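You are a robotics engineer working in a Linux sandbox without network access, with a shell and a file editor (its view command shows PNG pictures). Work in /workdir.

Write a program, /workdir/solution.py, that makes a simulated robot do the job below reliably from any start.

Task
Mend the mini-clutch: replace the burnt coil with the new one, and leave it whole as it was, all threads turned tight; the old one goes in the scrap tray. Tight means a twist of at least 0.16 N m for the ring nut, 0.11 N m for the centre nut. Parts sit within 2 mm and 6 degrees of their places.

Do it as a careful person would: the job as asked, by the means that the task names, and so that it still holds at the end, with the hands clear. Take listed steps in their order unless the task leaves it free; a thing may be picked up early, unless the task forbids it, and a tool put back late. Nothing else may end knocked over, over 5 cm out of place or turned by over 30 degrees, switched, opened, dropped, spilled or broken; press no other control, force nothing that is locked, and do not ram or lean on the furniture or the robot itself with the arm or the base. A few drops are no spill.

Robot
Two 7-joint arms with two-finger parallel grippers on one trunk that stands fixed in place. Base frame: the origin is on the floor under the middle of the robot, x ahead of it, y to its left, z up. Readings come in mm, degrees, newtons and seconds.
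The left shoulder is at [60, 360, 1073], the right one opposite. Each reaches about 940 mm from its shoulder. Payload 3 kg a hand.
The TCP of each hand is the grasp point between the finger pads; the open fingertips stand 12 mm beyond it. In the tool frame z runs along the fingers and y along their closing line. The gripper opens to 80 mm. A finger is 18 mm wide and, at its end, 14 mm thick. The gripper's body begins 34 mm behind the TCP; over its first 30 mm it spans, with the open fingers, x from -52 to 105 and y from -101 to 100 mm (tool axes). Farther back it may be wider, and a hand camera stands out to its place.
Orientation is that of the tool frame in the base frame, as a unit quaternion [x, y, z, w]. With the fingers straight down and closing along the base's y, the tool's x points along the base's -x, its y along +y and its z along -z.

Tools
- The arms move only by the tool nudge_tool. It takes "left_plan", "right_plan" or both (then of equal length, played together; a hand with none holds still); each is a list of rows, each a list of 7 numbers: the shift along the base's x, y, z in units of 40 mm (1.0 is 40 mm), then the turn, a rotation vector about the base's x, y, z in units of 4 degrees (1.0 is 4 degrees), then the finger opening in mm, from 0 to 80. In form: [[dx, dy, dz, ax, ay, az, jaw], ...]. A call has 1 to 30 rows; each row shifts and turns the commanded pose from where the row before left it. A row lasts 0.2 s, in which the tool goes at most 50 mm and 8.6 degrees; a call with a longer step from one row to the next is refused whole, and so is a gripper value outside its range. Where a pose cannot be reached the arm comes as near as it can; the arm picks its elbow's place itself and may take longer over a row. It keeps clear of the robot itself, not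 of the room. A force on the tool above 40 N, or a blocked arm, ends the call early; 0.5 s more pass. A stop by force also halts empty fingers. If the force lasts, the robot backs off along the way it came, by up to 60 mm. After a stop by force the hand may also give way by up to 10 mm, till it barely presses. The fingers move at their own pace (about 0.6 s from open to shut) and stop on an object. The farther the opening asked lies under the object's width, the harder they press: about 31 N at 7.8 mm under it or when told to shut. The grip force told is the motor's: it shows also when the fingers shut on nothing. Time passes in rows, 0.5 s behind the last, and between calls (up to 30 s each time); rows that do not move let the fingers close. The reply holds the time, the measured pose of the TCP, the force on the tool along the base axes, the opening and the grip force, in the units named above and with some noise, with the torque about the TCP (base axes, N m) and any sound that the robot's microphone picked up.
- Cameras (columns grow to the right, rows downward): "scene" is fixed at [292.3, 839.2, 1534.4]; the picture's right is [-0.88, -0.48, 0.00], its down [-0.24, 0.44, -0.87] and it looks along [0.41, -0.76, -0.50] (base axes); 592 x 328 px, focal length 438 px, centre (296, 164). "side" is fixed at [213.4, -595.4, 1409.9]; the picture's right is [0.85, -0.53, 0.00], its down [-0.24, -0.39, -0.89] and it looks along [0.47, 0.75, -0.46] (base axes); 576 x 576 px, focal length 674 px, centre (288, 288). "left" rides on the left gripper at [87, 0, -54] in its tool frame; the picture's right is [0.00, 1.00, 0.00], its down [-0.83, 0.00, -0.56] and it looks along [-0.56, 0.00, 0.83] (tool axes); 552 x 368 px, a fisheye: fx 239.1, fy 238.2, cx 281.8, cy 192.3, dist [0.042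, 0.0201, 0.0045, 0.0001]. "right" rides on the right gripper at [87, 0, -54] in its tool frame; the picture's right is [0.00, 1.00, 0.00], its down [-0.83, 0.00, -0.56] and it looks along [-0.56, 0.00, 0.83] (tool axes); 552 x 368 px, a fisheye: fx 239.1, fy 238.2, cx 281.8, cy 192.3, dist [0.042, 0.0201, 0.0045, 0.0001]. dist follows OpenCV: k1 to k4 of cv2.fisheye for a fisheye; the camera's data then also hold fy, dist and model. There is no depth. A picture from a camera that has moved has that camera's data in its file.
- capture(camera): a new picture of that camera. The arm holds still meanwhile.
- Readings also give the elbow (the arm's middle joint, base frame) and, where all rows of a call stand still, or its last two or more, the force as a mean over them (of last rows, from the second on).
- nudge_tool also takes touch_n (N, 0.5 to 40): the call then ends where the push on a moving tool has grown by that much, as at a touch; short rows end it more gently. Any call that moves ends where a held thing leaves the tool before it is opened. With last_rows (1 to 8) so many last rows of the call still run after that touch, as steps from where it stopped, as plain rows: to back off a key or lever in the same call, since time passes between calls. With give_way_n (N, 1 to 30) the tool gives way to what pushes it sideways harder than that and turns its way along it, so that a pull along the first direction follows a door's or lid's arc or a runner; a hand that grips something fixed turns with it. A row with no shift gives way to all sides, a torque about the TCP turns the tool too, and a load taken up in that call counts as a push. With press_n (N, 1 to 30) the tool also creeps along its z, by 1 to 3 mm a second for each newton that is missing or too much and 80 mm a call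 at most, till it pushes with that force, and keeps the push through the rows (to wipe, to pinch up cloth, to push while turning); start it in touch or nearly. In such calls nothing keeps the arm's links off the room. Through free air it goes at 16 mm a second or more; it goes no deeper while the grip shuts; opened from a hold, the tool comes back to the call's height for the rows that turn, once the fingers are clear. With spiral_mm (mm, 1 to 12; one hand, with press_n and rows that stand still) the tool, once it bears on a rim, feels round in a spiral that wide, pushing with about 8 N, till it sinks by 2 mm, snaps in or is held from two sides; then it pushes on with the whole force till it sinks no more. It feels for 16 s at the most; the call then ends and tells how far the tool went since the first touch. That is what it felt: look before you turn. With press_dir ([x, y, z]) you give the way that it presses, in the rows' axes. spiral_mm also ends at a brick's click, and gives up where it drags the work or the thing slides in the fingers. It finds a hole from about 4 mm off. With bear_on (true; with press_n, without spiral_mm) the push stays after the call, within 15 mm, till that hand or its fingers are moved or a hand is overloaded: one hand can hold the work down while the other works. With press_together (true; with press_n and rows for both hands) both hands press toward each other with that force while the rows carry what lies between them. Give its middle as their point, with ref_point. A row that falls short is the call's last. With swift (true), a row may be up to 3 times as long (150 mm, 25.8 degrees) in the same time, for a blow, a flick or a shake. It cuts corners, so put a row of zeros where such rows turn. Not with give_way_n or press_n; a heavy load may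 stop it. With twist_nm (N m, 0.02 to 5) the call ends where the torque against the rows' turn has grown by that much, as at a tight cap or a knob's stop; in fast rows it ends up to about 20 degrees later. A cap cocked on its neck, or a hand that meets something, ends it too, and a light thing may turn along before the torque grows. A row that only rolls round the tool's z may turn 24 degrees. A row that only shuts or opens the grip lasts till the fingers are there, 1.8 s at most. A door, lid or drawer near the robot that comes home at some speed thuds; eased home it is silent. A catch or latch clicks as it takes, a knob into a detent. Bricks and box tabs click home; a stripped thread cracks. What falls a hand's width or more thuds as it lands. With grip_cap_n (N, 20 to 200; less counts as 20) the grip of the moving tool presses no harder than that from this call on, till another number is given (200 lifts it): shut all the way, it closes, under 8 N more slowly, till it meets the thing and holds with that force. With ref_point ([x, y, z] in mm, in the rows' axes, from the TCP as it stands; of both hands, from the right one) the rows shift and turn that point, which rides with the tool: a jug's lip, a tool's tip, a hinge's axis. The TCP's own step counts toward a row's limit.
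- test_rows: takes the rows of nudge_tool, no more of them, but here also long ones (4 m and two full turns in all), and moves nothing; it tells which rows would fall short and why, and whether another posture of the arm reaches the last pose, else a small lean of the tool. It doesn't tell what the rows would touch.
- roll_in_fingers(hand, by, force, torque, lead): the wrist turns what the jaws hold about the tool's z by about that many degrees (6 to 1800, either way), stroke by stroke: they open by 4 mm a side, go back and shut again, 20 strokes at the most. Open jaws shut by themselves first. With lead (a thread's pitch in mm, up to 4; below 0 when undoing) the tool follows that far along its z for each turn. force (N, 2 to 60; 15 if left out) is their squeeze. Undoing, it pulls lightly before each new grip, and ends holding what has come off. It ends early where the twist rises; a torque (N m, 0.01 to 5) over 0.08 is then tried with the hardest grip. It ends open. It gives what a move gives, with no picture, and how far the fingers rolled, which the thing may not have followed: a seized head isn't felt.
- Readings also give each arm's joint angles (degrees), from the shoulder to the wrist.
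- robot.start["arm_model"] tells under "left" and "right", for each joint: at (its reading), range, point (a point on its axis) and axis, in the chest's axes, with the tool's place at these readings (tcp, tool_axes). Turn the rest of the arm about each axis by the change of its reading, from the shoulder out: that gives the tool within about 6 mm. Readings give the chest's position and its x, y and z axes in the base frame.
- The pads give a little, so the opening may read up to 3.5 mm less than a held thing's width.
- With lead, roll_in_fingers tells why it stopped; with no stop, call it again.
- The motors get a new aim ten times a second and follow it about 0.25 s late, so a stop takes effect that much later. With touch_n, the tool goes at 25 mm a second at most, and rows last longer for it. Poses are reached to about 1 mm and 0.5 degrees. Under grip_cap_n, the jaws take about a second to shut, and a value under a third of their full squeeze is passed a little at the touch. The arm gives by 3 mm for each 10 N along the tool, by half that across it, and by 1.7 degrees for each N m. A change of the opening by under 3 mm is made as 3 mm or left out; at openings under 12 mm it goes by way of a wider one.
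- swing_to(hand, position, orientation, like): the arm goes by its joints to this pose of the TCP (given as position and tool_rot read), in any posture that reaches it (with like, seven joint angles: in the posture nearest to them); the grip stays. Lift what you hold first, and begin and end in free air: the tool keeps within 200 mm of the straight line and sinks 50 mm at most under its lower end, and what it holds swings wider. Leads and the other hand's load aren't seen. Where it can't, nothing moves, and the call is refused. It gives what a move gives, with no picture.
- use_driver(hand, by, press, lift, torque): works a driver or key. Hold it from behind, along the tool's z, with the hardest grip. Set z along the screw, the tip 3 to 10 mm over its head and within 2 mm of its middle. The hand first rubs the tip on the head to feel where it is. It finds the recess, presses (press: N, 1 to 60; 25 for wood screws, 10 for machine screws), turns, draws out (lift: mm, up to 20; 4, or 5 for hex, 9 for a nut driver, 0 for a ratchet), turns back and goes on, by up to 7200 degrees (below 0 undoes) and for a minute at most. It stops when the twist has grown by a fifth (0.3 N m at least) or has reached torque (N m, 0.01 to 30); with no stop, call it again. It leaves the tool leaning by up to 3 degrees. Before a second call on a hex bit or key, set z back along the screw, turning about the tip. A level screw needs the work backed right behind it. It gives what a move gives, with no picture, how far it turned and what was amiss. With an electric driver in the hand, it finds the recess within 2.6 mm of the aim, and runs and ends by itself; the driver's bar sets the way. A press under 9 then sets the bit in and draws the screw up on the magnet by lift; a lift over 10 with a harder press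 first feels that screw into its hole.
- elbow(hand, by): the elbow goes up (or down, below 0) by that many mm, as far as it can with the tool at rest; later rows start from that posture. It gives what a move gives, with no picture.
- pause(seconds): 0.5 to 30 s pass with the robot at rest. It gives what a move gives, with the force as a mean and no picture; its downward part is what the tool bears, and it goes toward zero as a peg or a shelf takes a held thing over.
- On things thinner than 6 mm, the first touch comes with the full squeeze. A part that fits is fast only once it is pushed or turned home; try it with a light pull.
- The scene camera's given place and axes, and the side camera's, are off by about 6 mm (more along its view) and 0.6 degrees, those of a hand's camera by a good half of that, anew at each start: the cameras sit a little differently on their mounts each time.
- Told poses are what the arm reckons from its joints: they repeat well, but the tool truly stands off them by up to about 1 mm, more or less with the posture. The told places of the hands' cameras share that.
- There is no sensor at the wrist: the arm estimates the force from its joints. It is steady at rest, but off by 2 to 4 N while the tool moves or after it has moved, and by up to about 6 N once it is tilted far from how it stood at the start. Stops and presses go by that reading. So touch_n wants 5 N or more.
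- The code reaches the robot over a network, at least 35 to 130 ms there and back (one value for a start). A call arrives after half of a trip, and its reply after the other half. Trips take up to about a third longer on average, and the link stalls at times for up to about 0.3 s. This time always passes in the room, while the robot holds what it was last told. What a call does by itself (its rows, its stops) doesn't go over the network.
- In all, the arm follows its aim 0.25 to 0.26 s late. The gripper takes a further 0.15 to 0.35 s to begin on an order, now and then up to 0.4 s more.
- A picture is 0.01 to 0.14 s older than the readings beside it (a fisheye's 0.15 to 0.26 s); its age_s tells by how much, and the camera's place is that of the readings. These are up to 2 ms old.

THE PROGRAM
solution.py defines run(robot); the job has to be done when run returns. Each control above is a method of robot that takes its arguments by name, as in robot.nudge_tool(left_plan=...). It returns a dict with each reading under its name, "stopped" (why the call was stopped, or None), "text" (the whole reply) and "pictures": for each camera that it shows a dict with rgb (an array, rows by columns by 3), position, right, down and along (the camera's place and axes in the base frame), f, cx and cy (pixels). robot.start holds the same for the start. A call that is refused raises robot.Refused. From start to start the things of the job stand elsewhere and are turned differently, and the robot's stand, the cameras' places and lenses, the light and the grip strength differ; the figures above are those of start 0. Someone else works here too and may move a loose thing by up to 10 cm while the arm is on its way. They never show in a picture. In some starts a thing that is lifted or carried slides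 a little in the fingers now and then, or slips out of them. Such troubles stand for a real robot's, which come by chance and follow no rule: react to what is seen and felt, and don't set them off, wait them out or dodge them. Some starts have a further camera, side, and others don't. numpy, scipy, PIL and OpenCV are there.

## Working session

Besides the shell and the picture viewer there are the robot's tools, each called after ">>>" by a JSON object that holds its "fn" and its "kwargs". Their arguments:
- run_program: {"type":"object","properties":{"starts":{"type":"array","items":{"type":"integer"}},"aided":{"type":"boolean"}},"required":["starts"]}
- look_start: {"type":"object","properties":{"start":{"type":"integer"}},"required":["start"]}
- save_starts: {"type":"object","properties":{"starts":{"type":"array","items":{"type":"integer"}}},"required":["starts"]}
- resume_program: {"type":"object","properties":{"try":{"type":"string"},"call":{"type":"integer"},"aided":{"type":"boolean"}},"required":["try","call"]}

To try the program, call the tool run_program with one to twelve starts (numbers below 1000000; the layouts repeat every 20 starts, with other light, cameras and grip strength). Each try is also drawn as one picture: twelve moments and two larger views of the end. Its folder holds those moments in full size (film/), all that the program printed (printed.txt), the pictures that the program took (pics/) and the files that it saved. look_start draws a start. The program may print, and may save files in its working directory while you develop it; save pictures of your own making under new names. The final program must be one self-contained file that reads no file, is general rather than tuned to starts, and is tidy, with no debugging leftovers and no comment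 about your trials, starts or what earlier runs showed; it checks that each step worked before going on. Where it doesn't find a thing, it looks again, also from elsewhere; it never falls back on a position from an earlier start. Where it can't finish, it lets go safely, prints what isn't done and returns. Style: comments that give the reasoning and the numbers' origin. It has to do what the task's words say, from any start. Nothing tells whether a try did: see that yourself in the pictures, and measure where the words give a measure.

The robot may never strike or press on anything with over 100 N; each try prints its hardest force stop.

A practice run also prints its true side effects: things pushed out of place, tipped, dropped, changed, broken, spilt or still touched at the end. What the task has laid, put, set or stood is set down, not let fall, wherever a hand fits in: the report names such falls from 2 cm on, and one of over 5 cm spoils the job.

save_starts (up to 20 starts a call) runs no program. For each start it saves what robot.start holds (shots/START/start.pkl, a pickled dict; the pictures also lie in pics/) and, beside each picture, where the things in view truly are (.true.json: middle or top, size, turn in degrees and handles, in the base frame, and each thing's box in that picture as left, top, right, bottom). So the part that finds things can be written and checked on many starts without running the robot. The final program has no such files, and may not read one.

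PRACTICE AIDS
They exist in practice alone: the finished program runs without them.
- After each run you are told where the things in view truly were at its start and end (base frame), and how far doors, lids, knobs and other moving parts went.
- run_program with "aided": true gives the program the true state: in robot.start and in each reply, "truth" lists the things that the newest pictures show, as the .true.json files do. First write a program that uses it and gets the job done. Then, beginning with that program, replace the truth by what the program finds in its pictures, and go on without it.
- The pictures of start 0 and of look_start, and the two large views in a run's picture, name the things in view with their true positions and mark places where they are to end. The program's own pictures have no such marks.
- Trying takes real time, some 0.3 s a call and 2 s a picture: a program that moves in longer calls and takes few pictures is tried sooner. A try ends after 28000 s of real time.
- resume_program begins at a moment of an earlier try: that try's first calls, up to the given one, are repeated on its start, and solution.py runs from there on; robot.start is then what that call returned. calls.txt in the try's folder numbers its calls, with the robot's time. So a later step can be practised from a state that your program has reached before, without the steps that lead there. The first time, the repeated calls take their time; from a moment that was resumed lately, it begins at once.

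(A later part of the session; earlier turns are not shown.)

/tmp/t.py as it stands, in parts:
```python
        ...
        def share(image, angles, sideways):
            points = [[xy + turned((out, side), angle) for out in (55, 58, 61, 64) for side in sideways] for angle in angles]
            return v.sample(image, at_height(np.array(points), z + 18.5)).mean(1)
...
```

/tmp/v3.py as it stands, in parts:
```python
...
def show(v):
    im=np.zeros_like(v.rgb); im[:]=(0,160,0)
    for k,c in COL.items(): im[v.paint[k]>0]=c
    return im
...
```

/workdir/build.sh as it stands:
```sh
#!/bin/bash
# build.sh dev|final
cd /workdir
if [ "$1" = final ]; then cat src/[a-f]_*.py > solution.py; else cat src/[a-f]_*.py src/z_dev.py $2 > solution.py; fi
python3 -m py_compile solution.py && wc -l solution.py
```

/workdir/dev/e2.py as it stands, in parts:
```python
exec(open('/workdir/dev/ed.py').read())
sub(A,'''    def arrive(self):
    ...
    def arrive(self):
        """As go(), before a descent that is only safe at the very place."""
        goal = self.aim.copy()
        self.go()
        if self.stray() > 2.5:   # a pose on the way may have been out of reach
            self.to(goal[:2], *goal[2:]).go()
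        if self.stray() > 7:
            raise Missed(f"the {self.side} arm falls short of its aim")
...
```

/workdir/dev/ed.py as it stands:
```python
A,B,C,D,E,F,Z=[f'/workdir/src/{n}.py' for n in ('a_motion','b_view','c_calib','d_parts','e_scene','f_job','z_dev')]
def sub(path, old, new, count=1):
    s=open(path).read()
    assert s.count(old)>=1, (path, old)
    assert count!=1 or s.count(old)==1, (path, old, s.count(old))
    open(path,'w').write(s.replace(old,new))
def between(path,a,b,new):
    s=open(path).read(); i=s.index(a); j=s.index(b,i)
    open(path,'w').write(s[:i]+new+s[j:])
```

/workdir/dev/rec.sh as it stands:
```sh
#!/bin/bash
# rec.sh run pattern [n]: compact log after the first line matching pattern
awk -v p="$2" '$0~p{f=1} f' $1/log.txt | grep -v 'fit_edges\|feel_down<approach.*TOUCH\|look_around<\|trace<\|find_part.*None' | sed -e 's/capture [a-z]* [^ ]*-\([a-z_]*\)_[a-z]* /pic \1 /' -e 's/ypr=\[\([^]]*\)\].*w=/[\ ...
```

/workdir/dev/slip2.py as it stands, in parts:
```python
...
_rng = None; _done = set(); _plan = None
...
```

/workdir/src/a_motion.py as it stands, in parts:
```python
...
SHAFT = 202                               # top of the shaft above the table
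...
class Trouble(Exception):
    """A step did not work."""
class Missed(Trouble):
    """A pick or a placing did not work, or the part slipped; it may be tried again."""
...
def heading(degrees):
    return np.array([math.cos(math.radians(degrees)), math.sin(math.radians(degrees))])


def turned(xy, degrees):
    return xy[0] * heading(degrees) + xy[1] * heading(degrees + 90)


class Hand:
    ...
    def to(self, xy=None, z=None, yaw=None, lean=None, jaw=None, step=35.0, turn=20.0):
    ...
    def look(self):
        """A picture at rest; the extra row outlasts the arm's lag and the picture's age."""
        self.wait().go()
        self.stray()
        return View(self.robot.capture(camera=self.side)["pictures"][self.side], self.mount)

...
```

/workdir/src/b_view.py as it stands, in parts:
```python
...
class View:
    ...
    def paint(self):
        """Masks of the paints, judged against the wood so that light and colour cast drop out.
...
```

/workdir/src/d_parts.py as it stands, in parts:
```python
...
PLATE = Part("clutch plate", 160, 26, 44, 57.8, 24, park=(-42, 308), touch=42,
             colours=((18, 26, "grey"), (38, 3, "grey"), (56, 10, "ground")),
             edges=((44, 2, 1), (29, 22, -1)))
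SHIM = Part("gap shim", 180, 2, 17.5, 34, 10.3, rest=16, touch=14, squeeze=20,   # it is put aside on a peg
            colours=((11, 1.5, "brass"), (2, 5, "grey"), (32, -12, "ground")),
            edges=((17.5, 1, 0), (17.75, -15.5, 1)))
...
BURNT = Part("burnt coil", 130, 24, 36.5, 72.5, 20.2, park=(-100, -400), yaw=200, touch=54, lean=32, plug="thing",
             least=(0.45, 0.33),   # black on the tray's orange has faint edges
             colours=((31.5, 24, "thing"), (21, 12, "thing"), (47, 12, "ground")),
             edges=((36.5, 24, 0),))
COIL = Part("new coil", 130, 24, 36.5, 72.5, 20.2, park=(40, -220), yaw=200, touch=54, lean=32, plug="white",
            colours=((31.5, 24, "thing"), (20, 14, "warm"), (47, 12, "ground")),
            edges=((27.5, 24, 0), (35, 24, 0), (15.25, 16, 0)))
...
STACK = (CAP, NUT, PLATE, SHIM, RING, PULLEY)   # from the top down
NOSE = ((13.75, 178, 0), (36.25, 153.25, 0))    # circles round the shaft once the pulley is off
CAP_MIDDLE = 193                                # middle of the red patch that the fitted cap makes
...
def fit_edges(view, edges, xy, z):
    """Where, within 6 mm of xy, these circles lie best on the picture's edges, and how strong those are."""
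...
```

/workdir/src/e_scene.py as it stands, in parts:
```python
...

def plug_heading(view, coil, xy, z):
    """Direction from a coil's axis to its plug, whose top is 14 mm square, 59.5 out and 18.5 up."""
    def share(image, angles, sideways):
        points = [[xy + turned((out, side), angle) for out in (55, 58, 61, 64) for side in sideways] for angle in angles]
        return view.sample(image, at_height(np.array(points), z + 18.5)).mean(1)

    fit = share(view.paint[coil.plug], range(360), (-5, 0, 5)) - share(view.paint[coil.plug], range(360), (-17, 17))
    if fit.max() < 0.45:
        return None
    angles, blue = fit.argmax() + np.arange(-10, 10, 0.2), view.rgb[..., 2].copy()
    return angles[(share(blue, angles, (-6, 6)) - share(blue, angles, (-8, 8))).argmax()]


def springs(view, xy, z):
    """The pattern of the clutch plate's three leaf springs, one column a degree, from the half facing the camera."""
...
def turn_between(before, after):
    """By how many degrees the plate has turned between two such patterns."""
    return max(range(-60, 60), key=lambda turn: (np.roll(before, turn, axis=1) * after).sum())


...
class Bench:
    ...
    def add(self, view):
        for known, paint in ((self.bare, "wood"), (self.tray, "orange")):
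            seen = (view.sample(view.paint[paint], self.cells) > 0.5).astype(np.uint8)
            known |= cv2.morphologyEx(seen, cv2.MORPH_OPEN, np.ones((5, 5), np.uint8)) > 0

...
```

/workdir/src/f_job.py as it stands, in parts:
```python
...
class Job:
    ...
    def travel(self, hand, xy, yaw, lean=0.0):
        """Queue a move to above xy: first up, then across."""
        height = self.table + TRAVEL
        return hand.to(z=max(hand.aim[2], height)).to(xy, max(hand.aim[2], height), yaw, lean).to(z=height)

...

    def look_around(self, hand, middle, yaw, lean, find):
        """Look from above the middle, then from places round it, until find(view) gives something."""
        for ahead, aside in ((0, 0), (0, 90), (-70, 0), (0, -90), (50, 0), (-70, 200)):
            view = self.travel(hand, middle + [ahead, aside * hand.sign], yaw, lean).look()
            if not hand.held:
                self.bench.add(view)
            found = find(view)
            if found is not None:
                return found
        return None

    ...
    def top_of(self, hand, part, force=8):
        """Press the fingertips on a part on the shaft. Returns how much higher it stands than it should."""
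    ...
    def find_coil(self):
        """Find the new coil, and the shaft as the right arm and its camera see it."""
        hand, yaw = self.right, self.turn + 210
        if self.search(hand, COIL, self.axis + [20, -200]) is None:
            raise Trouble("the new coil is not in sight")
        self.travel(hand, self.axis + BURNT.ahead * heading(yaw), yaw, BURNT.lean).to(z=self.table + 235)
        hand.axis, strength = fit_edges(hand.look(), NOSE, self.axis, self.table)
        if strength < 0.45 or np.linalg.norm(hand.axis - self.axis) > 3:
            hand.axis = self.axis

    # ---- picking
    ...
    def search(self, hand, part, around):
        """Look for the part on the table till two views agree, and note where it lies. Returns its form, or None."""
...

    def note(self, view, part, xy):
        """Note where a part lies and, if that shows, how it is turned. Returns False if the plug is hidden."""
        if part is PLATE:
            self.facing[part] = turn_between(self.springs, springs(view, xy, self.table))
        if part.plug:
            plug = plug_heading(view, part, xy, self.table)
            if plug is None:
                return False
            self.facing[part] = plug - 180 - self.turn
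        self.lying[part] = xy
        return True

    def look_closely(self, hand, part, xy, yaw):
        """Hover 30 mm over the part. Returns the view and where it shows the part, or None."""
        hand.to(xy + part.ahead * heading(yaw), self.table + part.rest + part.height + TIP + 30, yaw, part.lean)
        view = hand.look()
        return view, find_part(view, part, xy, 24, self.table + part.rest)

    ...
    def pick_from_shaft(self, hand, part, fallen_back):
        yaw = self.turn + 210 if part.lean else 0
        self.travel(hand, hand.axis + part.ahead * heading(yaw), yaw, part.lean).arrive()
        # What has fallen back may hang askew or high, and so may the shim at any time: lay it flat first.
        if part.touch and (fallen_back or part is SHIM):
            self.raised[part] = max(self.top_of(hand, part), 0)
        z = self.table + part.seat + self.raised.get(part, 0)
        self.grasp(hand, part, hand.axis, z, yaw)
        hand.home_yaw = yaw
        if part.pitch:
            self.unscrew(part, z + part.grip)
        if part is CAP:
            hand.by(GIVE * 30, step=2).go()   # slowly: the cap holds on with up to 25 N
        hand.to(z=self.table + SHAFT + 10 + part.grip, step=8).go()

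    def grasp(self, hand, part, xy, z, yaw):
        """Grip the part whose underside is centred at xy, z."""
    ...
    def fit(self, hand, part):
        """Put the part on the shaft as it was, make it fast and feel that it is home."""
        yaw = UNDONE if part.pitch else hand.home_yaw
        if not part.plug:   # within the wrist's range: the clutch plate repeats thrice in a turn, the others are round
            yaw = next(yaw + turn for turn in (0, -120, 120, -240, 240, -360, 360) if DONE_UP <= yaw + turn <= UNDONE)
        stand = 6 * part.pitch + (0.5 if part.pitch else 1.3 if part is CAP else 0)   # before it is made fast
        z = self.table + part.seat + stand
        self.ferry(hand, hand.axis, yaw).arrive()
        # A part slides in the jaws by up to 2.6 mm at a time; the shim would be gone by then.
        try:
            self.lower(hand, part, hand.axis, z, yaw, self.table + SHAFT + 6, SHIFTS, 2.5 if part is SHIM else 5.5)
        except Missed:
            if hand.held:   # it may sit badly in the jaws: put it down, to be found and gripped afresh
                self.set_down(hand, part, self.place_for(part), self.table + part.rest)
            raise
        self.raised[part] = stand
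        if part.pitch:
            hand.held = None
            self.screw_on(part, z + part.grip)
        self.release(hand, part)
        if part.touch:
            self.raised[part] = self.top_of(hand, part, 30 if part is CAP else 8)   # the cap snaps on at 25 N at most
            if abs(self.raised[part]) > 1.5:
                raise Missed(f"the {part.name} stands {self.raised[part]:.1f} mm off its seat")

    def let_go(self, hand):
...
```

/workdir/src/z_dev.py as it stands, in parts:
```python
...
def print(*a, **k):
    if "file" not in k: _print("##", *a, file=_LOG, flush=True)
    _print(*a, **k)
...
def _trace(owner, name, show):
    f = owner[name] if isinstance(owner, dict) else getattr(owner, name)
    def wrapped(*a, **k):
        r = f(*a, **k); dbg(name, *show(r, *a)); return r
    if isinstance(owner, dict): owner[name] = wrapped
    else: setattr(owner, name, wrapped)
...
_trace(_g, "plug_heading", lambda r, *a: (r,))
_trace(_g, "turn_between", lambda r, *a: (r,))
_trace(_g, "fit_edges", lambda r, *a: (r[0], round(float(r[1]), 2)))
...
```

```bash
cd /workdir; cat > /tmp/e4.py <<'EOF'
exec(open('/workdir/dev/ed.py').read())
sub(E,'''def plug_heading(view, coil, xy, z):
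    """Direction from a coil's axis to its plug, whose top is 14 mm square, 59.5 out and 18.5 up."""
''','''def plug_heading(view, coil, xy, z, among):
    """Direction from a coil's axis to its plug, whose top is 14 mm square, 59.5 out and 18.5 up."""
''')
sub(E,'''range(360), (-5, 0, 5)) - share(view.paint[coil.plug], range(360), (-17, 17))''','''among, (-5, 0, 5)) - share(view.paint[coil.plug], among, (-17, 17))''')
sub(E,'''fit.argmax() + np.arange(-10, 10, 0.2)''','''among[fit.argmax()] + np.arange(-10, 10, 0.2)''')
between(F,'''    def note(self, view, part, xy):''','''    def look_closely(''','''    def turn_of(self, view, part, xy, z, most=180):
        """How far the clutch plate or a coil is turned from its fitted state; None if the plug does not show."""
        if part is PLATE:
            return turn_between(self.springs, springs(view, xy, z))
        plug = plug_heading(view, part, xy, z, self.turn + 180 + np.arange(-most, most))
        return None if plug is None else plug - 180 - self.turn

    def turn_on_shaft(self, hand, part):
        """The same on the shaft. From this side the plug stands out against its bracket, which else glares."""
        turn = self.turn_of(self.look_at_shaft(hand, part), part, hand.axis, self.table + part.seat + self.raised[part], 60)
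        if turn is None:
            raise Missed(f"the plug of the {part.name} does not show")
        return turn

    def note(self, view, part, xy):
        """Note where a part lies and, if that shows, how it is turned. Returns False if the plug is hidden."""
        if part is PLATE or part.plug:
            turn = self.turn_of(view, part, xy, self.table)
            if turn is None:
                return False
            self.facing[part] = turn
        self.lying[part] = xy
        return True

''')
sub(F,'''    def look_around(self, hand, middle, yaw, lean, find):
''','''    def over_shaft(self, hand, part):
        """Queue a move to above the shaft, turned to take this part: a coil's plug comes 30 degrees off the middle."""
        yaw = self.turn + 210 if part.lean else 0
        return self.travel(hand, hand.axis + part.ahead * heading(yaw), yaw, part.lean)

    def look_at_shaft(self, hand, part):
        return self.over_shaft(hand, part).to(z=self.table + SHAFT + 33).look()

    def look_around(self, hand, middle, yaw, lean, find):
''')
between(F,'''        hand, yaw = self.right, self.turn + 210
''','''        if strength < 0.45 or''','''        hand = self.right
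        if self.search(hand, COIL, self.axis + [20, -200]) is None:
            raise Trouble("the new coil is not in sight")
        hand.axis = self.axis
        axis, strength = fit_edges(self.look_at_shaft(hand, BURNT), NOSE, self.axis, self.table)
''')
sub(F,'''        if strength < 0.45 or np.linalg.norm(hand.axis - self.axis) > 3:
            hand.axis = self.axis
''','''        if strength > 0.45 and np.linalg.norm(axis - self.axis) < 3:
            hand.axis = axis
''')
between(F,'''        yaw = self.turn + 210 if part.lean else 0
        self.travel(hand, hand.axis + part.ahead * heading(yaw), yaw, part.lean).arrive()
''','''        if part.pitch:
            self.unscrew''','''        self.over_shaft(hand, part).arrive()
        yaw, turn = hand.aim[3], 0
        # What has fallen back may hang askew or high, and so may the shim at any time: lay it flat first.
        if part.touch and (fallen_back or part is SHIM):
            self.raised[part] = max(self.top_of(hand, part), 0)
        if fallen_back and part in KEYED:
            turn = self.turn_on_shaft(hand, part)
        z = self.table + part.seat + self.raised.get(part, 0)
        self.grasp(hand, part, hand.axis, z, yaw)
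        hand.home_yaw = yaw - turn
''')
sub(F,'''            if abs(self.raised[part]) > 1.5:
                raise Missed(f"the {part.name} stands {self.raised[part]:.1f} mm off its seat")
''','''            if not -min(0.75 * part.height, 3) < self.raised[part] < 1.5:   # much lower means that it is missing
                raise Missed(f"the {part.name} stands {self.raised[part]:.1f} mm off its seat")
        if part in KEYED:   # it may have turned in the jaws; the look is good to a degree, the task allows six
            turn = self.turn_on_shaft(hand, part)
            if abs(turn) > 3:
                raise Missed(f"the {part.name} sits turned by {turn:.0f} degrees")
''')
sub(D,'''NOSE = ((13.75''','''KEYED = (PLATE, COIL)                           # these show how they are turned; the others are round
NOSE = ((13.75''')
sub(Z,'''_trace(_g, "turn_between"''','''_trace(Job, "turn_on_shaft", lambda r, *a: (a[2].name, round(r, 1)))
_trace(_g, "turn_between"''')
EOF
python3 /tmp/e4.py; ./build.sh dev; sed -n '/def pick_from_shaft/,/def grasp/p' src/f_job.py
```

```text
1393 solution.py
    def pick_from_shaft(self, hand, part, fallen_back):
        self.over_shaft(hand, part).arrive()
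        yaw, turn = hand.aim[3], 0
        # What has fallen back may hang askew or high, and so may the shim at any time: lay it flat first.
        if part.touch and (fallen_back or part is SHIM):
            self.raised[part] = max(self.top_of(hand, part), 0)
        if fallen_back and part in KEYED:
            turn = self.turn_on_shaft(hand, part)
        z = self.table + part.seat + self.raised.get(part, 0)
        self.grasp(hand, part, hand.axis, z, yaw)
        hand.home_yaw = yaw - turn
        if part.pitch:
            self.unscrew(part, z + part.grip)
        if part is CAP:
            hand.by(GIVE * 30, step=2).go()   # slowly: the cap holds on with up to 25 N
        hand.to(z=self.table + SHAFT + 10 + part.grip, step=8).go()

    def grasp(self, hand, part, xy, z, yaw):
```

```bash
cd /workdir; cat dev/slip2.py > dev/slip3.py; cat >> dev/slip3.py <<'EOF'
SEED = 2
# experiment: misjudge the turn of the coil and the plate once, to practise the check after fitting
_fit = Job.fit; _wrong = set()
def _fit2(self, hand, part):
    if part in KEYED and part not in _wrong:
        _wrong.add(part)
        off = _rng.choice([11, -11, 23, -23, 4]) if part is COIL else _rng.choice([8, -8, 20, -5])
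        hand.home_yaw += off; print("EXPERIMENT turn", part.name, off)
    return _fit(self, hand, part)
Job.fit = _fit2
EOF
./build.sh dev dev/slip3.py
```

```text
1430 solution.py
```

>>> {"fn": "run_program", "kwargs": {"starts": [0,3,12,17,18,21,24,33,42,46,52,53], "aided": true}}

```text
start 0: the program ran to its end; ended at 759 s after 405 calls; force stops 0; side effects: none; picture: runs/050_start0/film.png
truly, at the start (base frame, mm): new coil middle [782.0, -76.0, 852.0], turned -108.0 degrees; six-rib pulley middle [720.0, 140.0, 992.0], turned -90.0 degrees; clutch plate middle [720.0, 140.0, 1013.0], turned -90.0 degrees; dust cap middle [720.0, 140.0, 1036.0], turned -90.0 degrees; burnt coil middle [705.0, 140.0, 982.0], turned -90.0 degrees; scrap top [615.0, -90.0, 844.0], turned -90.0 degrees
truly, at the end (base frame, mm): new coil middle [782.0, -76.0, 852.0], turned -108.0 degrees; six-rib pulley middle [720.0, 140.0, 992.0], turned -90.0 degrees; gap shim middle [595.0, 205.0, 857.0], turned -94.0 degrees; clutch plate middle [678.0, 448.0, 853.0], turned -93.0 degrees; ring nut middle [677.0, 229.0, 853.0], turned 133.0 degrees; centre nut middle [579.0, 368.0, 845.0], turned 120.0 degrees; dust cap middle [583.0, 438.0, 849.0], turned -90.0 degrees; burnt coil middle [705.0, 140.0, 982.0], turned -90.0 degrees; scrap top [615.0, -90.0, 844.0], turned -90.0 degrees; leaflet middle [929.0, 282.0, 973.0], turned -99.0 degrees; scrap tray middle [615.0, -90.0, 855.0], turned -90.0 degrees
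truly, parts that move: spare ring pliers grip turns from 0 (shut) to 9 (open) degrees: -0 at the start, -0 to -0 on the way, -0 at the end
PLAN [('burnt coil', False), ('centre nut', True), ('dust cap', True), ('ring nut', False), ('ring nut', True)]
EXPERIMENT let go of the ring nut (off) at 123; trying again
the ring nut is not on the shaft; trying again
the ring nut is not on the shaft; trying again
the ring nut is not on the shaft; trying again
the ring nut is not on the shaft; trying again
the ring nut is not on the shaft; trying again
the ring nut is not on the shaft; trying again
the ring nut is not on the shaft; trying again
the jaws read 28.7 mm on the ring nut; trying again
the ring nut is not on the shaft; trying again
the ring nut is not on the shaft; trying again
the ring nut is not on the shaft; trying again
Stopped: twelve tries with the ring nut have failed.
Not done: take off the ring nut; take off the pulley; clear the left hand; find the scrap tray; find the new coil; put the burnt coil in the scrap tray; fit the new coil; clear the right hand; fit the pulley; fit the ring nut; fit the gap shim; fit the clutch plate; fit the centre nut; fit the dust cap; clear the left hand.

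start 3: the program ran to its end; ended at 557 s after 348 calls; force stops 0; side effects: cl cap on the floor; picture: runs/050_start3/film.png
truly, at the start (base frame, mm): new coil middle [767.0, -63.0, 852.0], turned -81.0 degrees; six-rib pulley middle [720.0, 90.0, 992.0], turned -90.0 degrees; clutch plate middle [720.0, 90.0, 1013.0], turned -90.0 degrees; dust cap middle [720.0, 90.0, 1036.0], turned -90.0 degrees; burnt coil middle [705.0, 90.0, 982.0], turned -90.0 degrees; scrap top [615.0, -140.0, 844.0], turned -90.0 degrees; scrap tray middle [615.0, -140.0, 855.0], turned -90.0 degrees
truly, at the end (base frame, mm): new coil middle [767.0, -63.0, 852.0], turned -81.0 degrees; six-rib pulley middle [720.0, 90.0, 992.0], turned -90.0 degrees; clutch plate middle [720.0, 90.0, 1013.0], turned -90.0 degrees; centre nut middle [720.0, 90.0, 1031.0], turned -90.0 degrees; dust cap middle [91.0, -690.0, 13.0], turned 56.0 degrees; burnt coil middle [705.0, 90.0, 982.0], turned -90.0 degrees; scrap top [615.0, -140.0, 844.0], turned -90.0 degrees; leaflet middle [986.0, 71.0, 973.0], turned -79.0 degrees; scrap tray middle [615.0, -140.0, 855.0], turned -90.0 degrees
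truly, parts that move: spare ring pliers grip turns from 0 (shut) to 9 (open) degrees: -0 at the start, -0 to -0 on the way, -0 at the end
PLAN [('burnt coil', False), ('burnt coil', True), ('centre nut', True), ('dust cap', False), ('gap shim', True)]
EXPERIMENT let go of the dust cap (off) at 132; trying again
the jaws read 13.8 mm on the dust cap; trying again
the jaws read 14.0 mm on the dust cap; trying again
the jaws read 14.0 mm on the dust cap; trying again
the jaws read 13.8 mm on the dust cap; trying again
the jaws read 14.0 mm on the dust cap; trying again
the jaws read 13.8 mm on the dust cap; trying again
the jaws read 13.8 mm on the dust cap; trying again
the jaws read 13.8 mm on the dust cap; trying again
the jaws read 13.8 mm on the dust cap; trying again
the jaws read 13.8 mm on the dust cap; trying again
the jaws read 13.8 mm on the dust cap; trying again
Stopped: twelve tries with the dust cap have failed.
Not done: take off the dust cap; take off the centre nut; take off the clutch plate; take off the gap shim; take off the ring nut; take off the pulley; clear the left hand; find the scrap tray; find the new coil; put the burnt coil in the scrap tray; fit the new coil; clear the right hand; fit the pulley; fit the ring nut; fit the gap shim; fit the clutch plate; fit the centre nut; fit the dust cap; clear the left hand.

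start 12: the program ran to its end; ended at 653 s after 355 calls; force stops 0; side effects: none; picture: runs/050_start12/film.png
truly, at the start (base frame, mm): new coil middle [764.0, -109.0, 852.0], turned -103.0 degrees; six-rib pulley middle [720.0, 90.0, 992.0], turned -90.0 degrees; clutch plate middle [720.0, 90.0, 1013.0], turned -90.0 degrees; dust cap middle [720.0, 90.0, 1036.0], turned -90.0 degrees; burnt coil middle [705.0, 90.0, 982.0], turned -90.0 degrees; scrap top [615.0, -140.0, 844.0], turned -90.0 degrees
truly, at the end (base frame, mm): new coil middle [764.0, -109.0, 852.0], turned -103.0 degrees; six-rib pulley middle [720.0, 90.0, 992.0], turned -90.0 degrees; gap shim middle [595.0, 155.0, 857.0], turned -87.0 degrees; clutch plate middle [680.0, 398.0, 853.0], turned -90.0 degrees; ring nut middle [638.0, 113.0, 845.0], turned -167.0 degrees; centre nut middle [580.0, 318.0, 845.0], turned 120.0 degrees; dust cap middle [585.0, 388.0, 849.0], turned -90.0 degrees; burnt coil middle [705.0, 90.0, 982.0], turned -90.0 degrees; scrap top [615.0, -140.0, 844.0], turned -90.0 degrees; leaflet middle [981.0, 20.0, 973.0], turned -82.0 degrees; scrap tray middle [615.0, -140.0, 855.0], turned -90.0 degrees
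truly, parts that move: spare ring pliers grip turns from 0 (shut) to 9 (open) degrees: -0 at the start, -0 to -0 on the way, -0 at the end
PLAN [('burnt coil', False), ('dust cap', True), ('ring nut', False), ('ring nut', True)]
EXPERIMENT let go of the ring nut (off) at 92; trying again
the hand has no room at the ring nut; trying again
the hand has no room at the ring nut; trying again
the hand has no room at the ring nut; trying again
the hand has no room at the ring nut; trying again
the ring nut is not on the shaft; trying again
the ring nut is not on the shaft; trying again
the ring nut is not on the shaft; trying again
the ring nut is not on the shaft; trying again
the ring nut is not on the shaft; trying again
the ring nut is not on the shaft; trying again
the ring nut is not on the shaft; trying again
Stopped: twelve tries with the ring nut have failed.
Not done: take off the ring nut; take off the pulley; clear the left hand; find the scrap tray; find the new coil; put the burnt coil in the scrap tray; fit the new coil; clear the right hand; fit the pulley; fit the ring nut; fit the gap shim; fit the clutch plate; fit the centre nut; fit the dust cap; clear the left hand.

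start 17: the program ran to its end; ended at 880 s after 491 calls; force stops 0; side effects: none; picture: runs/050_start17/film.png
truly, at the start (base frame, mm): new coil middle [766.0, -151.0, 852.0], turned -91.0 degrees; six-rib pulley middle [720.0, 90.0, 992.0], turned -90.0 degrees; clutch plate middle [720.0, 90.0, 1013.0], turned -90.0 degrees; dust cap middle [720.0, 90.0, 1036.0], turned -90.0 degrees; burnt coil middle [705.0, 90.0, 982.0], turned -90.0 degrees; scrap top [615.0, -140.0, 844.0], turned -90.0 degrees
truly, at the end (base frame, mm): 
truly, parts that move: spare ring pliers grip turns from 0 (shut) to 9 (open) degrees: -0 at the start, -0 to -0 on the way, -0 at the end
PLAN [('burnt coil', False), ('gap shim', False), ('ring nut', False)]
EXPERIMENT let go of the gap shim (off) at 112; trying again
EXPERIMENT let go of the ring nut (off) at 126; trying again
EXPERIMENT let go of the burnt coil (off) at 98; trying again
the burnt coil had to be slid into the open; trying again
the burnt coil is not where it was; trying again
the burnt coil had to be slid into the open; trying again
the burnt coil had to be slid into the open; trying again
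the burnt coil had to be slid into the open; trying again
the burnt coil does not go down; trying again
the burnt coil does not go down; trying again
the burnt coil does not go down; trying again
the burnt coil does not go down; trying again
the burnt coil does not go down; trying again
the burnt coil does not go down; trying again
Stopped: twelve tries with the burnt coil have failed.
Not done: put the burnt coil in the scrap tray; fit the new coil; clear the right hand; fit the pulley; fit the ring nut; fit the gap shim; fit the clutch plate; fit the centre nut; fit the dust cap; clear the left hand.

start 18: the program ran to its end; ended at 610 s after 387 calls; force stops 0; side effects: cl nut on the floor; picture: runs/050_start18/film.png
truly, at the start (base frame, mm): new coil middle [783.0, 33.0, 852.0], turned -84.0 degrees; six-rib pulley middle [720.0, 190.0, 992.0], turned -90.0 degrees; clutch plate middle [720.0, 190.0, 1013.0], turned -90.0 degrees; dust cap middle [720.0, 190.0, 1036.0], turned -90.0 degrees; burnt coil middle [705.0, 190.0, 982.0], turned -90.0 degrees; scrap top [615.0, -40.0, 844.0], turned -90.0 degrees
truly, at the end (base frame, mm): new coil middle [783.0, 33.0, 852.0], turned -84.0 degrees; six-rib pulley middle [720.0, 190.0, 992.0], turned -90.0 degrees; clutch plate middle [720.0, 190.0, 1013.0], turned -90.0 degrees; dust cap middle [587.0, 489.0, 849.0], turned -89.0 degrees; burnt coil middle [705.0, 190.0, 982.0], turned -90.0 degrees; scrap top [615.0, -40.0, 844.0], turned -90.0 degrees; scrap tray middle [615.0, -40.0, 855.0], turned -90.0 degrees; leaflet middle [1000.0, 115.0, 973.0], turned -86.0 degrees
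truly, parts that move: spare ring pliers grip turns from 0 (shut) to 9 (open) degrees: -0 at the start, -0 to -0 on the way, -0 at the end
PLAN [('burnt coil', False), ('centre nut', False), ('centre nut', True), ('dust cap', True), ('ring nut', True)]
the dust cap is not where it was put; trying again
EXPERIMENT let go of the centre nut (off) at 101; trying again
the jaws read 7.4 mm on the centre nut; trying again
the jaws read 7.2 mm on the centre nut; trying again
the jaws read 7.2 mm on the centre nut; trying again
the jaws read 7.2 mm on the centre nut; trying again
the jaws read 7.2 mm on the centre nut; trying again
the jaws read 7.2 mm on the centre nut; trying again
the jaws read 7.2 mm on the centre nut; trying again
the jaws read 7.2 mm on the centre nut; trying again
the jaws read 7.2 mm on the centre nut; trying again
the jaws read 7.4 mm on the centre nut; trying again
the jaws read 7.2 mm on the centre nut; trying again
Stopped: twelve tries with the centre nut have failed.
Not done: take off the centre nut; take off the clutch plate; take off the gap shim; take off the ring nut; take off the pulley; clear the left hand; find the scrap tray; find the new coil; put the burnt coil in the scrap tray; fit the new coil; clear the right hand; fit the pulley; fit the ring nut; fit the gap shim; fit the clutch plate; fit the centre nut; fit the dust cap; clear the left hand.

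start 21: the program ran to its end; ended at 1351 s after 715 calls; force stops 0; side effects: none; picture: runs/050_start21/film.png
truly, at the start (base frame, mm): new coil middle [791.0, -103.0, 852.0], turned -96.0 degrees; six-rib pulley middle [720.0, 90.0, 992.0], turned -90.0 degrees; clutch plate middle [720.0, 90.0, 1013.0], turned -90.0 degrees; dust cap middle [720.0, 90.0, 1036.0], turned -90.0 degrees; burnt coil middle [705.0, 90.0, 982.0], turned -90.0 degrees; scrap top [615.0, -140.0, 844.0], turned -90.0 degrees
truly, at the end (base frame, mm): new coil middle [705.0, 90.0, 982.0], turned -90.0 degrees; six-rib pulley middle [720.0, 90.0, 992.0], turned -90.0 degrees; clutch plate middle [720.0, 90.0, 1013.0], turned -91.0 degrees; dust cap middle [720.0, 90.0, 1036.0], turned -146.0 degrees; burnt coil middle [620.0, -142.0, 856.0], turned -100.0 degrees; scrap top [615.0, -140.0, 844.0], turned -90.0 degrees; scrap tray middle [615.0, -140.0, 855.0], turned -90.0 degrees
truly, parts that move: spare ring pliers grip turns from 0 (shut) to 9 (open) degrees: -0 at the start, -0 to -0 on the way, -0 at the end
PLAN [('dust cap', False), ('dust cap', True), ('gap shim', True)]
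EXPERIMENT let go of the dust cap (off) at 133; trying again
EXPERIMENT turn new coil -23
the new coil sits turned by -23 degrees; trying again
the plug of the new coil does not show; trying again
EXPERIMENT let go of the gap shim (fit) at 140; trying again
the gap shim had to be slid into the open; trying again
EXPERIMENT turn clutch plate -8
the clutch plate sits turned by -8 degrees; trying again
EXPERIMENT let go of the dust cap (fit) at 99; trying again
The clutch is whole again with the new coil, and the burnt one is in the tray.

start 24: the program ran to its end; ended at 1308 s after 662 calls; force stops 0; side effects: none; picture: runs/050_start24/film.png
truly, at the start (base frame, mm): new coil middle [770.0, -92.0, 852.0], turned -101.0 degrees; six-rib pulley middle [720.0, 90.0, 992.0], turned -90.0 degrees; clutch plate middle [720.0, 90.0, 1013.0], turned -90.0 degrees; dust cap middle [720.0, 90.0, 1036.0], turned -90.0 degrees; burnt coil middle [705.0, 90.0, 982.0], turned -90.0 degrees; scrap top [615.0, -140.0, 844.0], turned -90.0 degrees
truly, at the end (base frame, mm): new coil middle [706.0, 90.0, 982.0], turned -89.0 degrees; six-rib pulley middle [720.0, 90.0, 992.0], turned -90.0 degrees; clutch plate middle [720.0, 90.0, 1013.0], turned -92.0 degrees; dust cap middle [720.0, 90.0, 1036.0], turned -91.0 degrees; burnt coil middle [618.0, -140.0, 856.0], turned -100.0 degrees; scrap top [615.0, -140.0, 844.0], turned -90.0 degrees; scrap tray middle [615.0, -140.0, 855.0], turned -90.0 degrees
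truly, parts that move: spare ring pliers grip turns from 0 (shut) to 9 (open) degrees: -0 at the start, -0 to -0 on the way, -0 at the end
PLAN [('burnt coil', True), ('gap shim', True), ('ring nut', False)]
EXPERIMENT let go of the ring nut (off) at 125; trying again
EXPERIMENT turn new coil 23
the new coil sits turned by 22 degrees; trying again
EXPERIMENT let go of the gap shim (fit) at 56; trying again
the gap shim had to be slid into the open; trying again
EXPERIMENT turn clutch plate 20
the clutch plate sits turned by 23 degrees; trying again
The clutch is whole again with the new coil, and the burnt one is in the tray.

start 33: the program ran to its end; ended at 1411 s after 732 calls; force stops 0; side effects: none; picture: runs/050_start33/film.png
truly, at the start (base frame, mm): new coil middle [765.0, -143.0, 852.0], turned -87.0 degrees; six-rib pulley middle [720.0, 90.0, 992.0], turned -90.0 degrees; clutch plate middle [720.0, 90.0, 1013.0], turned -90.0 degrees; dust cap middle [720.0, 90.0, 1036.0], turned -90.0 degrees; burnt coil middle [705.0, 90.0, 982.0], turned -90.0 degrees; scrap top [615.0, -140.0, 844.0], turned -90.0 degrees
truly, at the end (base frame, mm): new coil middle [706.0, 90.0, 982.0], turned -91.0 degrees; six-rib pulley middle [720.0, 90.0, 992.0], turned -91.0 degrees; clutch plate middle [720.0, 90.0, 1013.0], turned -90.0 degrees; dust cap middle [720.0, 90.0, 1036.0], turned -117.0 degrees; burnt coil middle [618.0, -141.0, 856.0], turned -100.0 degrees; scrap top [615.0, -140.0, 844.0], turned -90.0 degrees; scrap tray middle [615.0, -140.0, 855.0], turned -90.0 degrees
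truly, parts that move: spare ring pliers grip turns from 0 (shut) to 9 (open) degrees: -0 at the start, -0 to -0 on the way, -0 at the end
PLAN [('burnt coil', True), ('dust cap', False), ('dust cap', True)]
EXPERIMENT let go of the dust cap (off) at 132; trying again
EXPERIMENT turn new coil -23
the new coil sits turned by -23 degrees; trying again
the pulley is not where it was; trying again
EXPERIMENT turn clutch plate -8
the clutch plate sits turned by -8 degrees; trying again
EXPERIMENT let go of the dust cap (fit) at 132; trying again
the dust cap had tumbled; trying again
the dust cap had tumbled; trying again
The clutch is whole again with the new coil, and the burnt one is in the tray.

start 42: the program ran to its end; ended at 843 s after 466 calls; force stops 0; side effects: none; picture: runs/050_start42/film.png
truly, at the start (base frame, mm): new coil middle [783.0, -143.0, 852.0], turned -87.0 degrees; six-rib pulley middle [720.0, 90.0, 992.0], turned -90.0 degrees; clutch plate middle [720.0, 90.0, 1013.0], turned -90.0 degrees; dust cap middle [720.0, 90.0, 1036.0], turned -90.0 degrees; burnt coil middle [705.0, 90.0, 982.0], turned -90.0 degrees; scrap top [615.0, -140.0, 844.0], turned -90.0 degrees
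truly, at the end (base frame, mm): new coil middle [783.0, -143.0, 852.0], turned -87.0 degrees; six-rib pulley middle [720.0, 90.0, 992.0], turned -90.0 degrees; gap shim middle [604.0, 158.0, 862.0], turned -63.0 degrees; clutch plate middle [679.0, 398.0, 853.0], turned -90.0 degrees; ring nut middle [720.0, 90.0, 1013.0], turned -90.0 degrees; centre nut middle [579.0, 318.0, 845.0], turned -121.0 degrees; dust cap middle [583.0, 387.0, 849.0], turned -90.0 degrees; burnt coil middle [705.0, 90.0, 982.0], turned -90.0 degrees; scrap top [615.0, -140.0, 844.0], turned -90.0 degrees; leaflet middle [961.0, 188.0, 973.0], turned -90.0 degrees; scrap tray middle [615.0, -140.0, 855.0], turned -90.0 degrees
truly, parts that move: spare ring pliers grip turns from 0 (shut) to 9 (open) degrees: -0 at the start, -0 to -0 on the way, -0 at the end
PLAN [('burnt coil', True), ('centre nut', False), ('centre nut', True), ('gap shim', False), ('ring nut', True)]
EXPERIMENT let go of the centre nut (off) at 134; trying again
EXPERIMENT let go of the gap shim (off) at 113; trying again
the gap shim had to be slid into the open; trying again
the gap shim is not where it was put; trying again
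the gap shim is not where it was; trying again
the jaws read 19.8 mm on the gap shim; trying again
the jaws read 16.8 mm on the gap shim; trying again
the jaws read 16.8 mm on the gap shim; trying again
the jaws read 16.8 mm on the gap shim; trying again
the jaws read 16.8 mm on the gap shim; trying again
the jaws read 16.8 mm on the gap shim; trying again
the jaws read 16.8 mm on the gap shim; trying again
the jaws read 16.8 mm on the gap shim; trying again
Stopped: twelve tries with the gap shim have failed.
Not done: take off the gap shim; take off the ring nut; take off the pulley; clear the left hand; find the scrap tray; find the new coil; put the burnt coil in the scrap tray; fit the new coil; clear the right hand; fit the pulley; fit the ring nut; fit the gap shim; fit the clutch plate; fit the centre nut; fit the dust cap; clear the left hand.

start 46: the program ran to its end; ended at 1361 s after 742 calls; force stops 0; side effects: none; picture: runs/050_start46/film.png
truly, at the start (base frame, mm): new coil middle [758.0, -65.0, 852.0], turned -91.0 degrees; six-rib pulley middle [720.0, 90.0, 992.0], turned -90.0 degrees; clutch plate middle [720.0, 90.0, 1013.0], turned -90.0 degrees; dust cap middle [720.0, 90.0, 1036.0], turned -90.0 degrees; burnt coil middle [705.0, 90.0, 982.0], turned -90.0 degrees; scrap top [615.0, -140.0, 844.0], turned -90.0 degrees; scrap tray middle [615.0, -140.0, 855.0], turned -90.0 degrees
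truly, at the end (base frame, mm): new coil middle [705.0, 90.0, 982.0], turned -90.0 degrees; six-rib pulley middle [720.0, 90.0, 992.0], turned -90.0 degrees; clutch plate middle [720.0, 90.0, 1013.0], turned -91.0 degrees; dust cap middle [720.0, 90.0, 1036.0], turned -90.0 degrees; burnt coil middle [620.0, -142.0, 856.0], turned -100.0 degrees; scrap top [615.0, -140.0, 844.0], turned -90.0 degrees; scrap tray middle [615.0, -140.0, 855.0], turned -90.0 degrees
truly, parts that move: spare ring pliers grip turns from 0 (shut) to 9 (open) degrees: -0 at the start, -0 to -0 on the way, -0 at the end
PLAN [('dust cap', False), ('gap shim', True)]
EXPERIMENT let go of the dust cap (off) at 66; trying again
EXPERIMENT turn new coil 11
the new coil does not go down; trying again
EXPERIMENT let go of the gap shim (fit) at 140; trying again
the gap shim had to be slid into the open; trying again
EXPERIMENT turn clutch plate 20
the clutch plate sits turned by 21 degrees; trying again
The clutch is whole again with the new coil, and the burnt one is in the tray.

start 52: the program ran to its end; ended at 1663 s after 923 calls; force stops 0; side effects: none; picture: runs/050_start52/film.png
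truly, at the start (base frame, mm): new coil middle [764.0, -109.0, 852.0], turned -103.0 degrees; six-rib pulley middle [720.0, 90.0, 992.0], turned -90.0 degrees; clutch plate middle [720.0, 90.0, 1013.0], turned -90.0 degrees; dust cap middle [720.0, 90.0, 1036.0], turned -90.0 degrees; burnt coil middle [705.0, 90.0, 982.0], turned -90.0 degrees; scrap top [615.0, -140.0, 844.0], turned -90.0 degrees
truly, at the end (base frame, mm): new coil middle [706.0, 90.0, 982.0], turned -89.0 degrees; six-rib pulley middle [720.0, 90.0, 992.0], turned -90.0 degrees; clutch plate middle [720.0, 90.0, 1013.0], turned -90.0 degrees; dust cap middle [720.0, 90.0, 1036.0], turned -92.0 degrees; burnt coil middle [619.0, -144.0, 856.0], turned -85.0 degrees; scrap top [615.0, -140.0, 844.0], turned -90.0 degrees; scrap tray middle [615.0, -140.0, 855.0], turned -90.0 degrees
truly, parts that move: spare ring pliers grip turns from 0 (shut) to 9 (open) degrees: -0 at the start, -0 to -0 on the way, -0 at the end
PLAN [('burnt coil', False), ('centre nut', True), ('dust cap', False), ('gap shim', False), ('ring nut', False)]
EXPERIMENT let go of the dust cap (off) at 132; trying again
EXPERIMENT let go of the gap shim (off) at 112; trying again
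the hand has no room at the gap shim; trying again
the gap shim had to be slid into the open; trying again
the gap shim is not where it was put; trying again
the gap shim had to be slid into the open; trying again
EXPERIMENT let go of the ring nut (off) at 31; trying again
EXPERIMENT let go of the burnt coil (off) at 37; trying again
EXPERIMENT turn new coil 11
the new coil does not go down; trying again
EXPERIMENT turn clutch plate -8
the clutch plate sits turned by -8 degrees; trying again
EXPERIMENT let go of the centre nut (fit) at 135; trying again
The clutch is whole again with the new coil, and the burnt one is in the tray.

start 53: the program ran to its end; ended at 1247 s after 653 calls; force stops 0; side effects: none; picture: runs/050_start53/film.png
truly, at the start (base frame, mm): new coil middle [765.0, -143.0, 852.0], turned -87.0 degrees; six-rib pulley middle [720.0, 90.0, 992.0], turned -90.0 degrees; clutch plate middle [720.0, 90.0, 1013.0], turned -90.0 degrees; dust cap middle [720.0, 90.0, 1036.0], turned -90.0 degrees; burnt coil middle [705.0, 90.0, 982.0], turned -90.0 degrees; scrap top [615.0, -140.0, 844.0], turned -90.0 degrees
truly, at the end (base frame, mm): new coil middle [706.0, 90.0, 982.0], turned -91.0 degrees; six-rib pulley middle [720.0, 90.0, 992.0], turned -91.0 degrees; clutch plate middle [720.0, 90.0, 1013.0], turned -91.0 degrees; dust cap middle [720.0, 90.0, 1036.0], turned -89.0 degrees; burnt coil middle [619.0, -140.0, 856.0], turned -110.0 degrees; scrap top [615.0, -140.0, 844.0], turned -90.0 degrees; scrap tray middle [615.0, -140.0, 855.0], turned -90.0 degrees
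truly, parts that move: spare ring pliers grip turns from 0 (shut) to 9 (open) degrees: -0 at the start, -0 to -0 on the way, -0 at the end
PLAN [('burnt coil', False), ('ring nut', True)]
EXPERIMENT let go of the burnt coil (off) at 131; trying again
EXPERIMENT turn new coil -23
the new coil sits turned by -23 degrees; trying again
the ring nut is not where it was; trying again
EXPERIMENT let go of the ring nut (fit) at 140; trying again
EXPERIMENT turn clutch plate -8
the clutch plate sits turned by -8 degrees; trying again
The clutch is whole again with the new coil, and the burnt one is in the tray.
```

```bash
cd /workdir; dev/rec.sh runs/050_start21 'sits turned by -23' 24 | grep -v settle| cut -c1-140; echo; dev/rec.sh runs/050_start42 'let go of the gap shim' 150 | grep -v 'settle\|look_around' | head -64 | cut -c1-140
```

```text
## the new coil sits turned by -23 degrees; trying again
330 pic look_around [('new coil', [707.0, 96.0, 982.0], -112.0, 0)]
332 pic look_around [('new coil', [707.0, 96.0, 982.0], -112.0, 0)]
334 pic look_around [('new coil', [707.0, 96.0, 982.0], -112.0, 0)]
336 pic look_around [('new coil', [707.0, 96.0, 982.0], -112.0, 0)]
338 pic look_around [('new coil', [707.0, 96.0, 982.0], -112.0, 0)]
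340 pic look_around [('new coil', [707.0, 96.0, 982.0], -112.0, 0)]
 >> search new coil None
341 arrive<pick_from_shaft newcoil r jaw=80 p=[715.4, 86.6, 1103.1] [-149.3 32.1 0.3] w=80.0 
342 arrive<top_of newcoil r jaw=54 p=[715.5, 86.2, 1103.3] [-149.3 32.2 0.3] w=54.1 
343 feel_down<top_of newcoil r jaw=54 {'touch_n': 6} p=[716.2, 86.5, 1018.9] [-149.3 32.2 0.2] w=54.1 
344 top_of<pick_from_shaft newcoil r jaw=54 {'touch_n': 6} p=[715.9, 86.7, 1008.5] [-149.3 32.2 0.2] w=54.1 TOUCH 
345 press<top_of newcoil r jaw=54 {'press_n': 8} p=[718.8, 88.3, 1008.6] [-149.2 32.3 0.1] w=53.8 
346 press<top_of newcoil r jaw=54 p=[719.2, 88.6, 1019.2] [-149.2 32. 0.1] w=54.1 
 >> top_of new coil -0.97
347 look_at_shaft<turn_on_shaft newcoil r jaw=54 p=[715.0, 85.6, 1076.1] [-149.2 32. 0.1] w=54.1 
348 pic look_at_shaft [('new coil', [707.0, 96.0, 982.0], -114.0, 0)]
 >> plug_heading None
## the plug of the new coil does not show; trying again
351 pic look_around [('new coil', [707.0, 96.0, 982.0], -114.0, 0)]
353 pic look_around [('new coil', [707.0, 96.0, 982.0], -114.0, 0)]
355 pic look_around [('new coil', [707.0, 96.0, 982.0], -114.0, 0)]
357 pic look_around [('new coil', [707.0, 96.0, 982.0], -114.0, 0)]
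359 pic look_around [('new coil', [707.0, 96.0, 982.0], -114.0, 0)]

## EXPERIMENT let go of the gap shim (off) at 113; trying again
 >> find_part gap shim [618.4 137.75]
 >> find_part gap shim [618.6 137.35]
 >> search gap shim [618.6 137.35]
193 approach<drag gapshim l jaw=0 p=[618.3, 137.7, 1102.8] [-30.1 -27. -0. ] w=0.0 
194 feel_down<approach gapshim l jaw=0 {'touch_n': 8} p=[618.5, 137.7, 956.1] [-30. -27. -0.2] w=0.0 
195 feel_down<approach gapshim l jaw=0 {'touch_n': 8} p=[618.7, 137.2, 897.9] [-30. -27. -0.2] w=0.0 
 >> approach gap shim yaw -30
196 feel_down<drag gapshim l jaw=0 {'touch_n': 6} p=[618.1, 137.6, 860.7] [-30. -27. -0.2] w=0.0 TOUCH 
197 feel_down<drag gapshim l jaw=0 {'touch_n': 6} p=[618.0, 137.6, 860.7] [-30. -26.9 -0.2] w=0.0 TOUCH 
198 drag<trace gapshim l jaw=0 p=[618.0, 137.6, 860.4] [-30.3 -27. 0.5] w=0.0 
199 drag<trace gapshim l jaw=0 {'touch_n': 20} p=[550.7, 97.3, 857.3] [-30.4 -26.9 0.3] w=0.0 
200 drag<trace gapshim l jaw=0 p=[549.8, 97.1, 886.3] [-30.3 -26.8 0.3] w=0.0 
## the gap shim had to be slid into the open; trying again
 >> find_part gap shim [560.2 100.4]
 >> find_part gap shim [559.55 101.25]
 >> search gap shim [559.55 101.25]
206 approach<pick_from_table gapshim l jaw=48 p=[560.0, 101.5, 1102.7] [15.2 -0.4 0.2] w=47.8 
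207 feel_down<approach gapshim l jaw=48 {'touch_n': 8} p=[559.7, 101.9, 956.4] [15.2 -0.4 0.1] w=47.8 
208 feel_down<approach gapshim l jaw=48 {'touch_n': 8} p=[560.0, 101.6, 892.3] [15.1 -0.4 0.1] w=47.8 
 >> approach gap shim yaw 15
209 look_closely<pick_from_table gapshim l jaw=48 p=[560.1, 101.3, 885.3] [15.1 -0.4 0.1] w=47.8 
210 pic look_closely [('gap shim', [559.0, 100.0, 841.0], -96.0, 0)]
 >> find_part gap shim [559.55 100.55]
211 look_closely<pick_from_table gapshim l jaw=48 p=[559.2, 100.1, 885.4] [15.1 -0.4 0.1] w=47.8 
212 pic look_closely [('gap shim', [559.0, 100.0, 841.0], -96.0, 0)]
 >> find_part gap shim [559.64 100.29]
215 feel_down<grasp gapshim l jaw=48 {'touch_n': 7} p=[559.0, 99.5, 853.0] [15.1 -0.3 -0. ] w=47.8 
216 shut<clasp gapshim l jaw=0 {'grip_cap_n': 20} p=[559.7, 99.9, 852.9] [15.4 -0.1 0.2] w=33.6 
 >> grasp gap shim ahead -0.71 w 33.6
217 pick_from_table<gapshim l jaw=0 p=[558.8, 100.2, 901.1] [15.4 -0.2 0.3] w=33.6 
218 arrive<set_down gapshim l jaw=0 p=[597.1, 154.6, 968.4] [ 0.3 -0. 0.2] w=33.6 
224 feel_down<lower gapshim l jaw=0 {'touch_n': 5} p=[597.0, 155.1, 872.8] [ 0.3 -0. 0.2] w=33.6 TOUCH 
225 feel_down<lower gapshim l jaw=0 {'touch_n': 5} p=[597.0, 155.0, 872.5] [ 0.3 -0. 0.2] w=33.6 TOUCH 
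226 lower<set_down gapshim l jaw=0 p=[596.7, 155.2, 877.1] [ 0.3 -0.2 -0.2] w=33.6 
232 feel_down<lower gapshim l jaw=0 {'touch_n': 5} p=[596.0, 155.3, 871.9] [-0.2 -0.2 -0.2] w=33.5 TOUCH 
233 feel_down<lower gapshim l jaw=0 {'touch_n': 5} p=[596.0, 155.3, 871.8] [-0.2 -0.2 -0.2] w=33.5 TOUCH 
234 lower<set_down gapshim l jaw=0 p=[595.8, 155.3, 877.1] [-0.2 0.2 0.5] w=33.5 
239 feel_down<lower gapshim l jaw=0 {'touch_n': 5} p=[597.7, 154.7, 871.8] [0.3 0.3 0. ] w=33.6 TOUCH 
240 feel_down<lower gapshim l jaw=0 {'touch_n': 5} p=[597.7, 154.7, 871.5] [0.3 0.3 0. ] w=33.6 TOUCH 
241 lower<set_down gapshim l jaw=0 p=[597.9, 154.7, 876.6] [0.3 0.3 0. ] w=33.6 
244 feel_down<lower gapshim l jaw=0 {'touch_n': 5} p=[596.4, 154.1, 871.2] [-0.2 -0.3 0.3] w=33.6 TOUCH 
245 feel_down<lower gapshim l jaw=0 {'touch_n': 5} p=[596.6, 154.3, 871.1] [-0.2 -0.1 -0.2] w=33.6 TOUCH 
246 lower<set_down gapshim l jaw=0 p=[596.8, 154.3, 875.8] [-0.2 -0.2 -0.2] w=33.6 
250 feel_down<lower gapshim l jaw=0 {'touch_n': 5} p=[596.6, 155.8, 870.9] [-0.2 -0.1 -0.2] w=33.6 TOUCH 
251 feel_down<lower gapshim l jaw=0 {'touch_n': 5} p=[596.8, 155.6, 870.8] [0.2 0.2 0.5] w=33.6 TOUCH 
 >> lower gap shim above 3.3
252 release<set_down gapshim l jaw=48 p=[596.8, 155.5, 870.8] [0.2 0.2 0.5] w=47.6 
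253 set_down<park gapshim l jaw=48 p=[597.0, 156.7, 901.0] [0.3 0.3 0. ] w=47.6 
254 look_closely<park gapshim l jaw=48 p=[595.9, 155.9, 901.7] [ 0. -0.1 -0.2] w=47.6 
255 pic look_closely [('gap shim', [599.0, 155.0, 860.0], -100.0, 26)]
## the gap shim is not where it was put; trying again
 >> find_part gap shim [596.15 155.45]
 >> find_part gap shim [596.6 155.65]
 >> search gap shim [596.6 155.65]
261 approach<pick_from_table gapshim l jaw=48 p=[596.6, 155.5, 1102.8] [-30. 0. 0.] w=47.6 
262 feel_down<approach gapshim l jaw=48 {'touch_n': 8} p=[596.5, 155.3, 955.7] [-30. -0. -0.1] w=47.6 
263 feel_down<approach gapshim l jaw=48 {'touch_n': 8} p=[596.9, 155.7, 907.1] [-30. -0. -0.1] w=47.6 
 >> approach gap shim yaw -30
264 look_closely<pick_from_table gapshim l jaw=48 p=[597.0, 155.5, 901.5] [-30. -0. -0.1] w=47.6 
265 pic look_closely [('gap shim', [599.0, 155.0, 860.0], -100.0, 26)]
## the gap shim is not where it was; trying again
 >> find_part gap shim [596.05 155.55]
 >> find_part gap shim [596.65 154.95]
```

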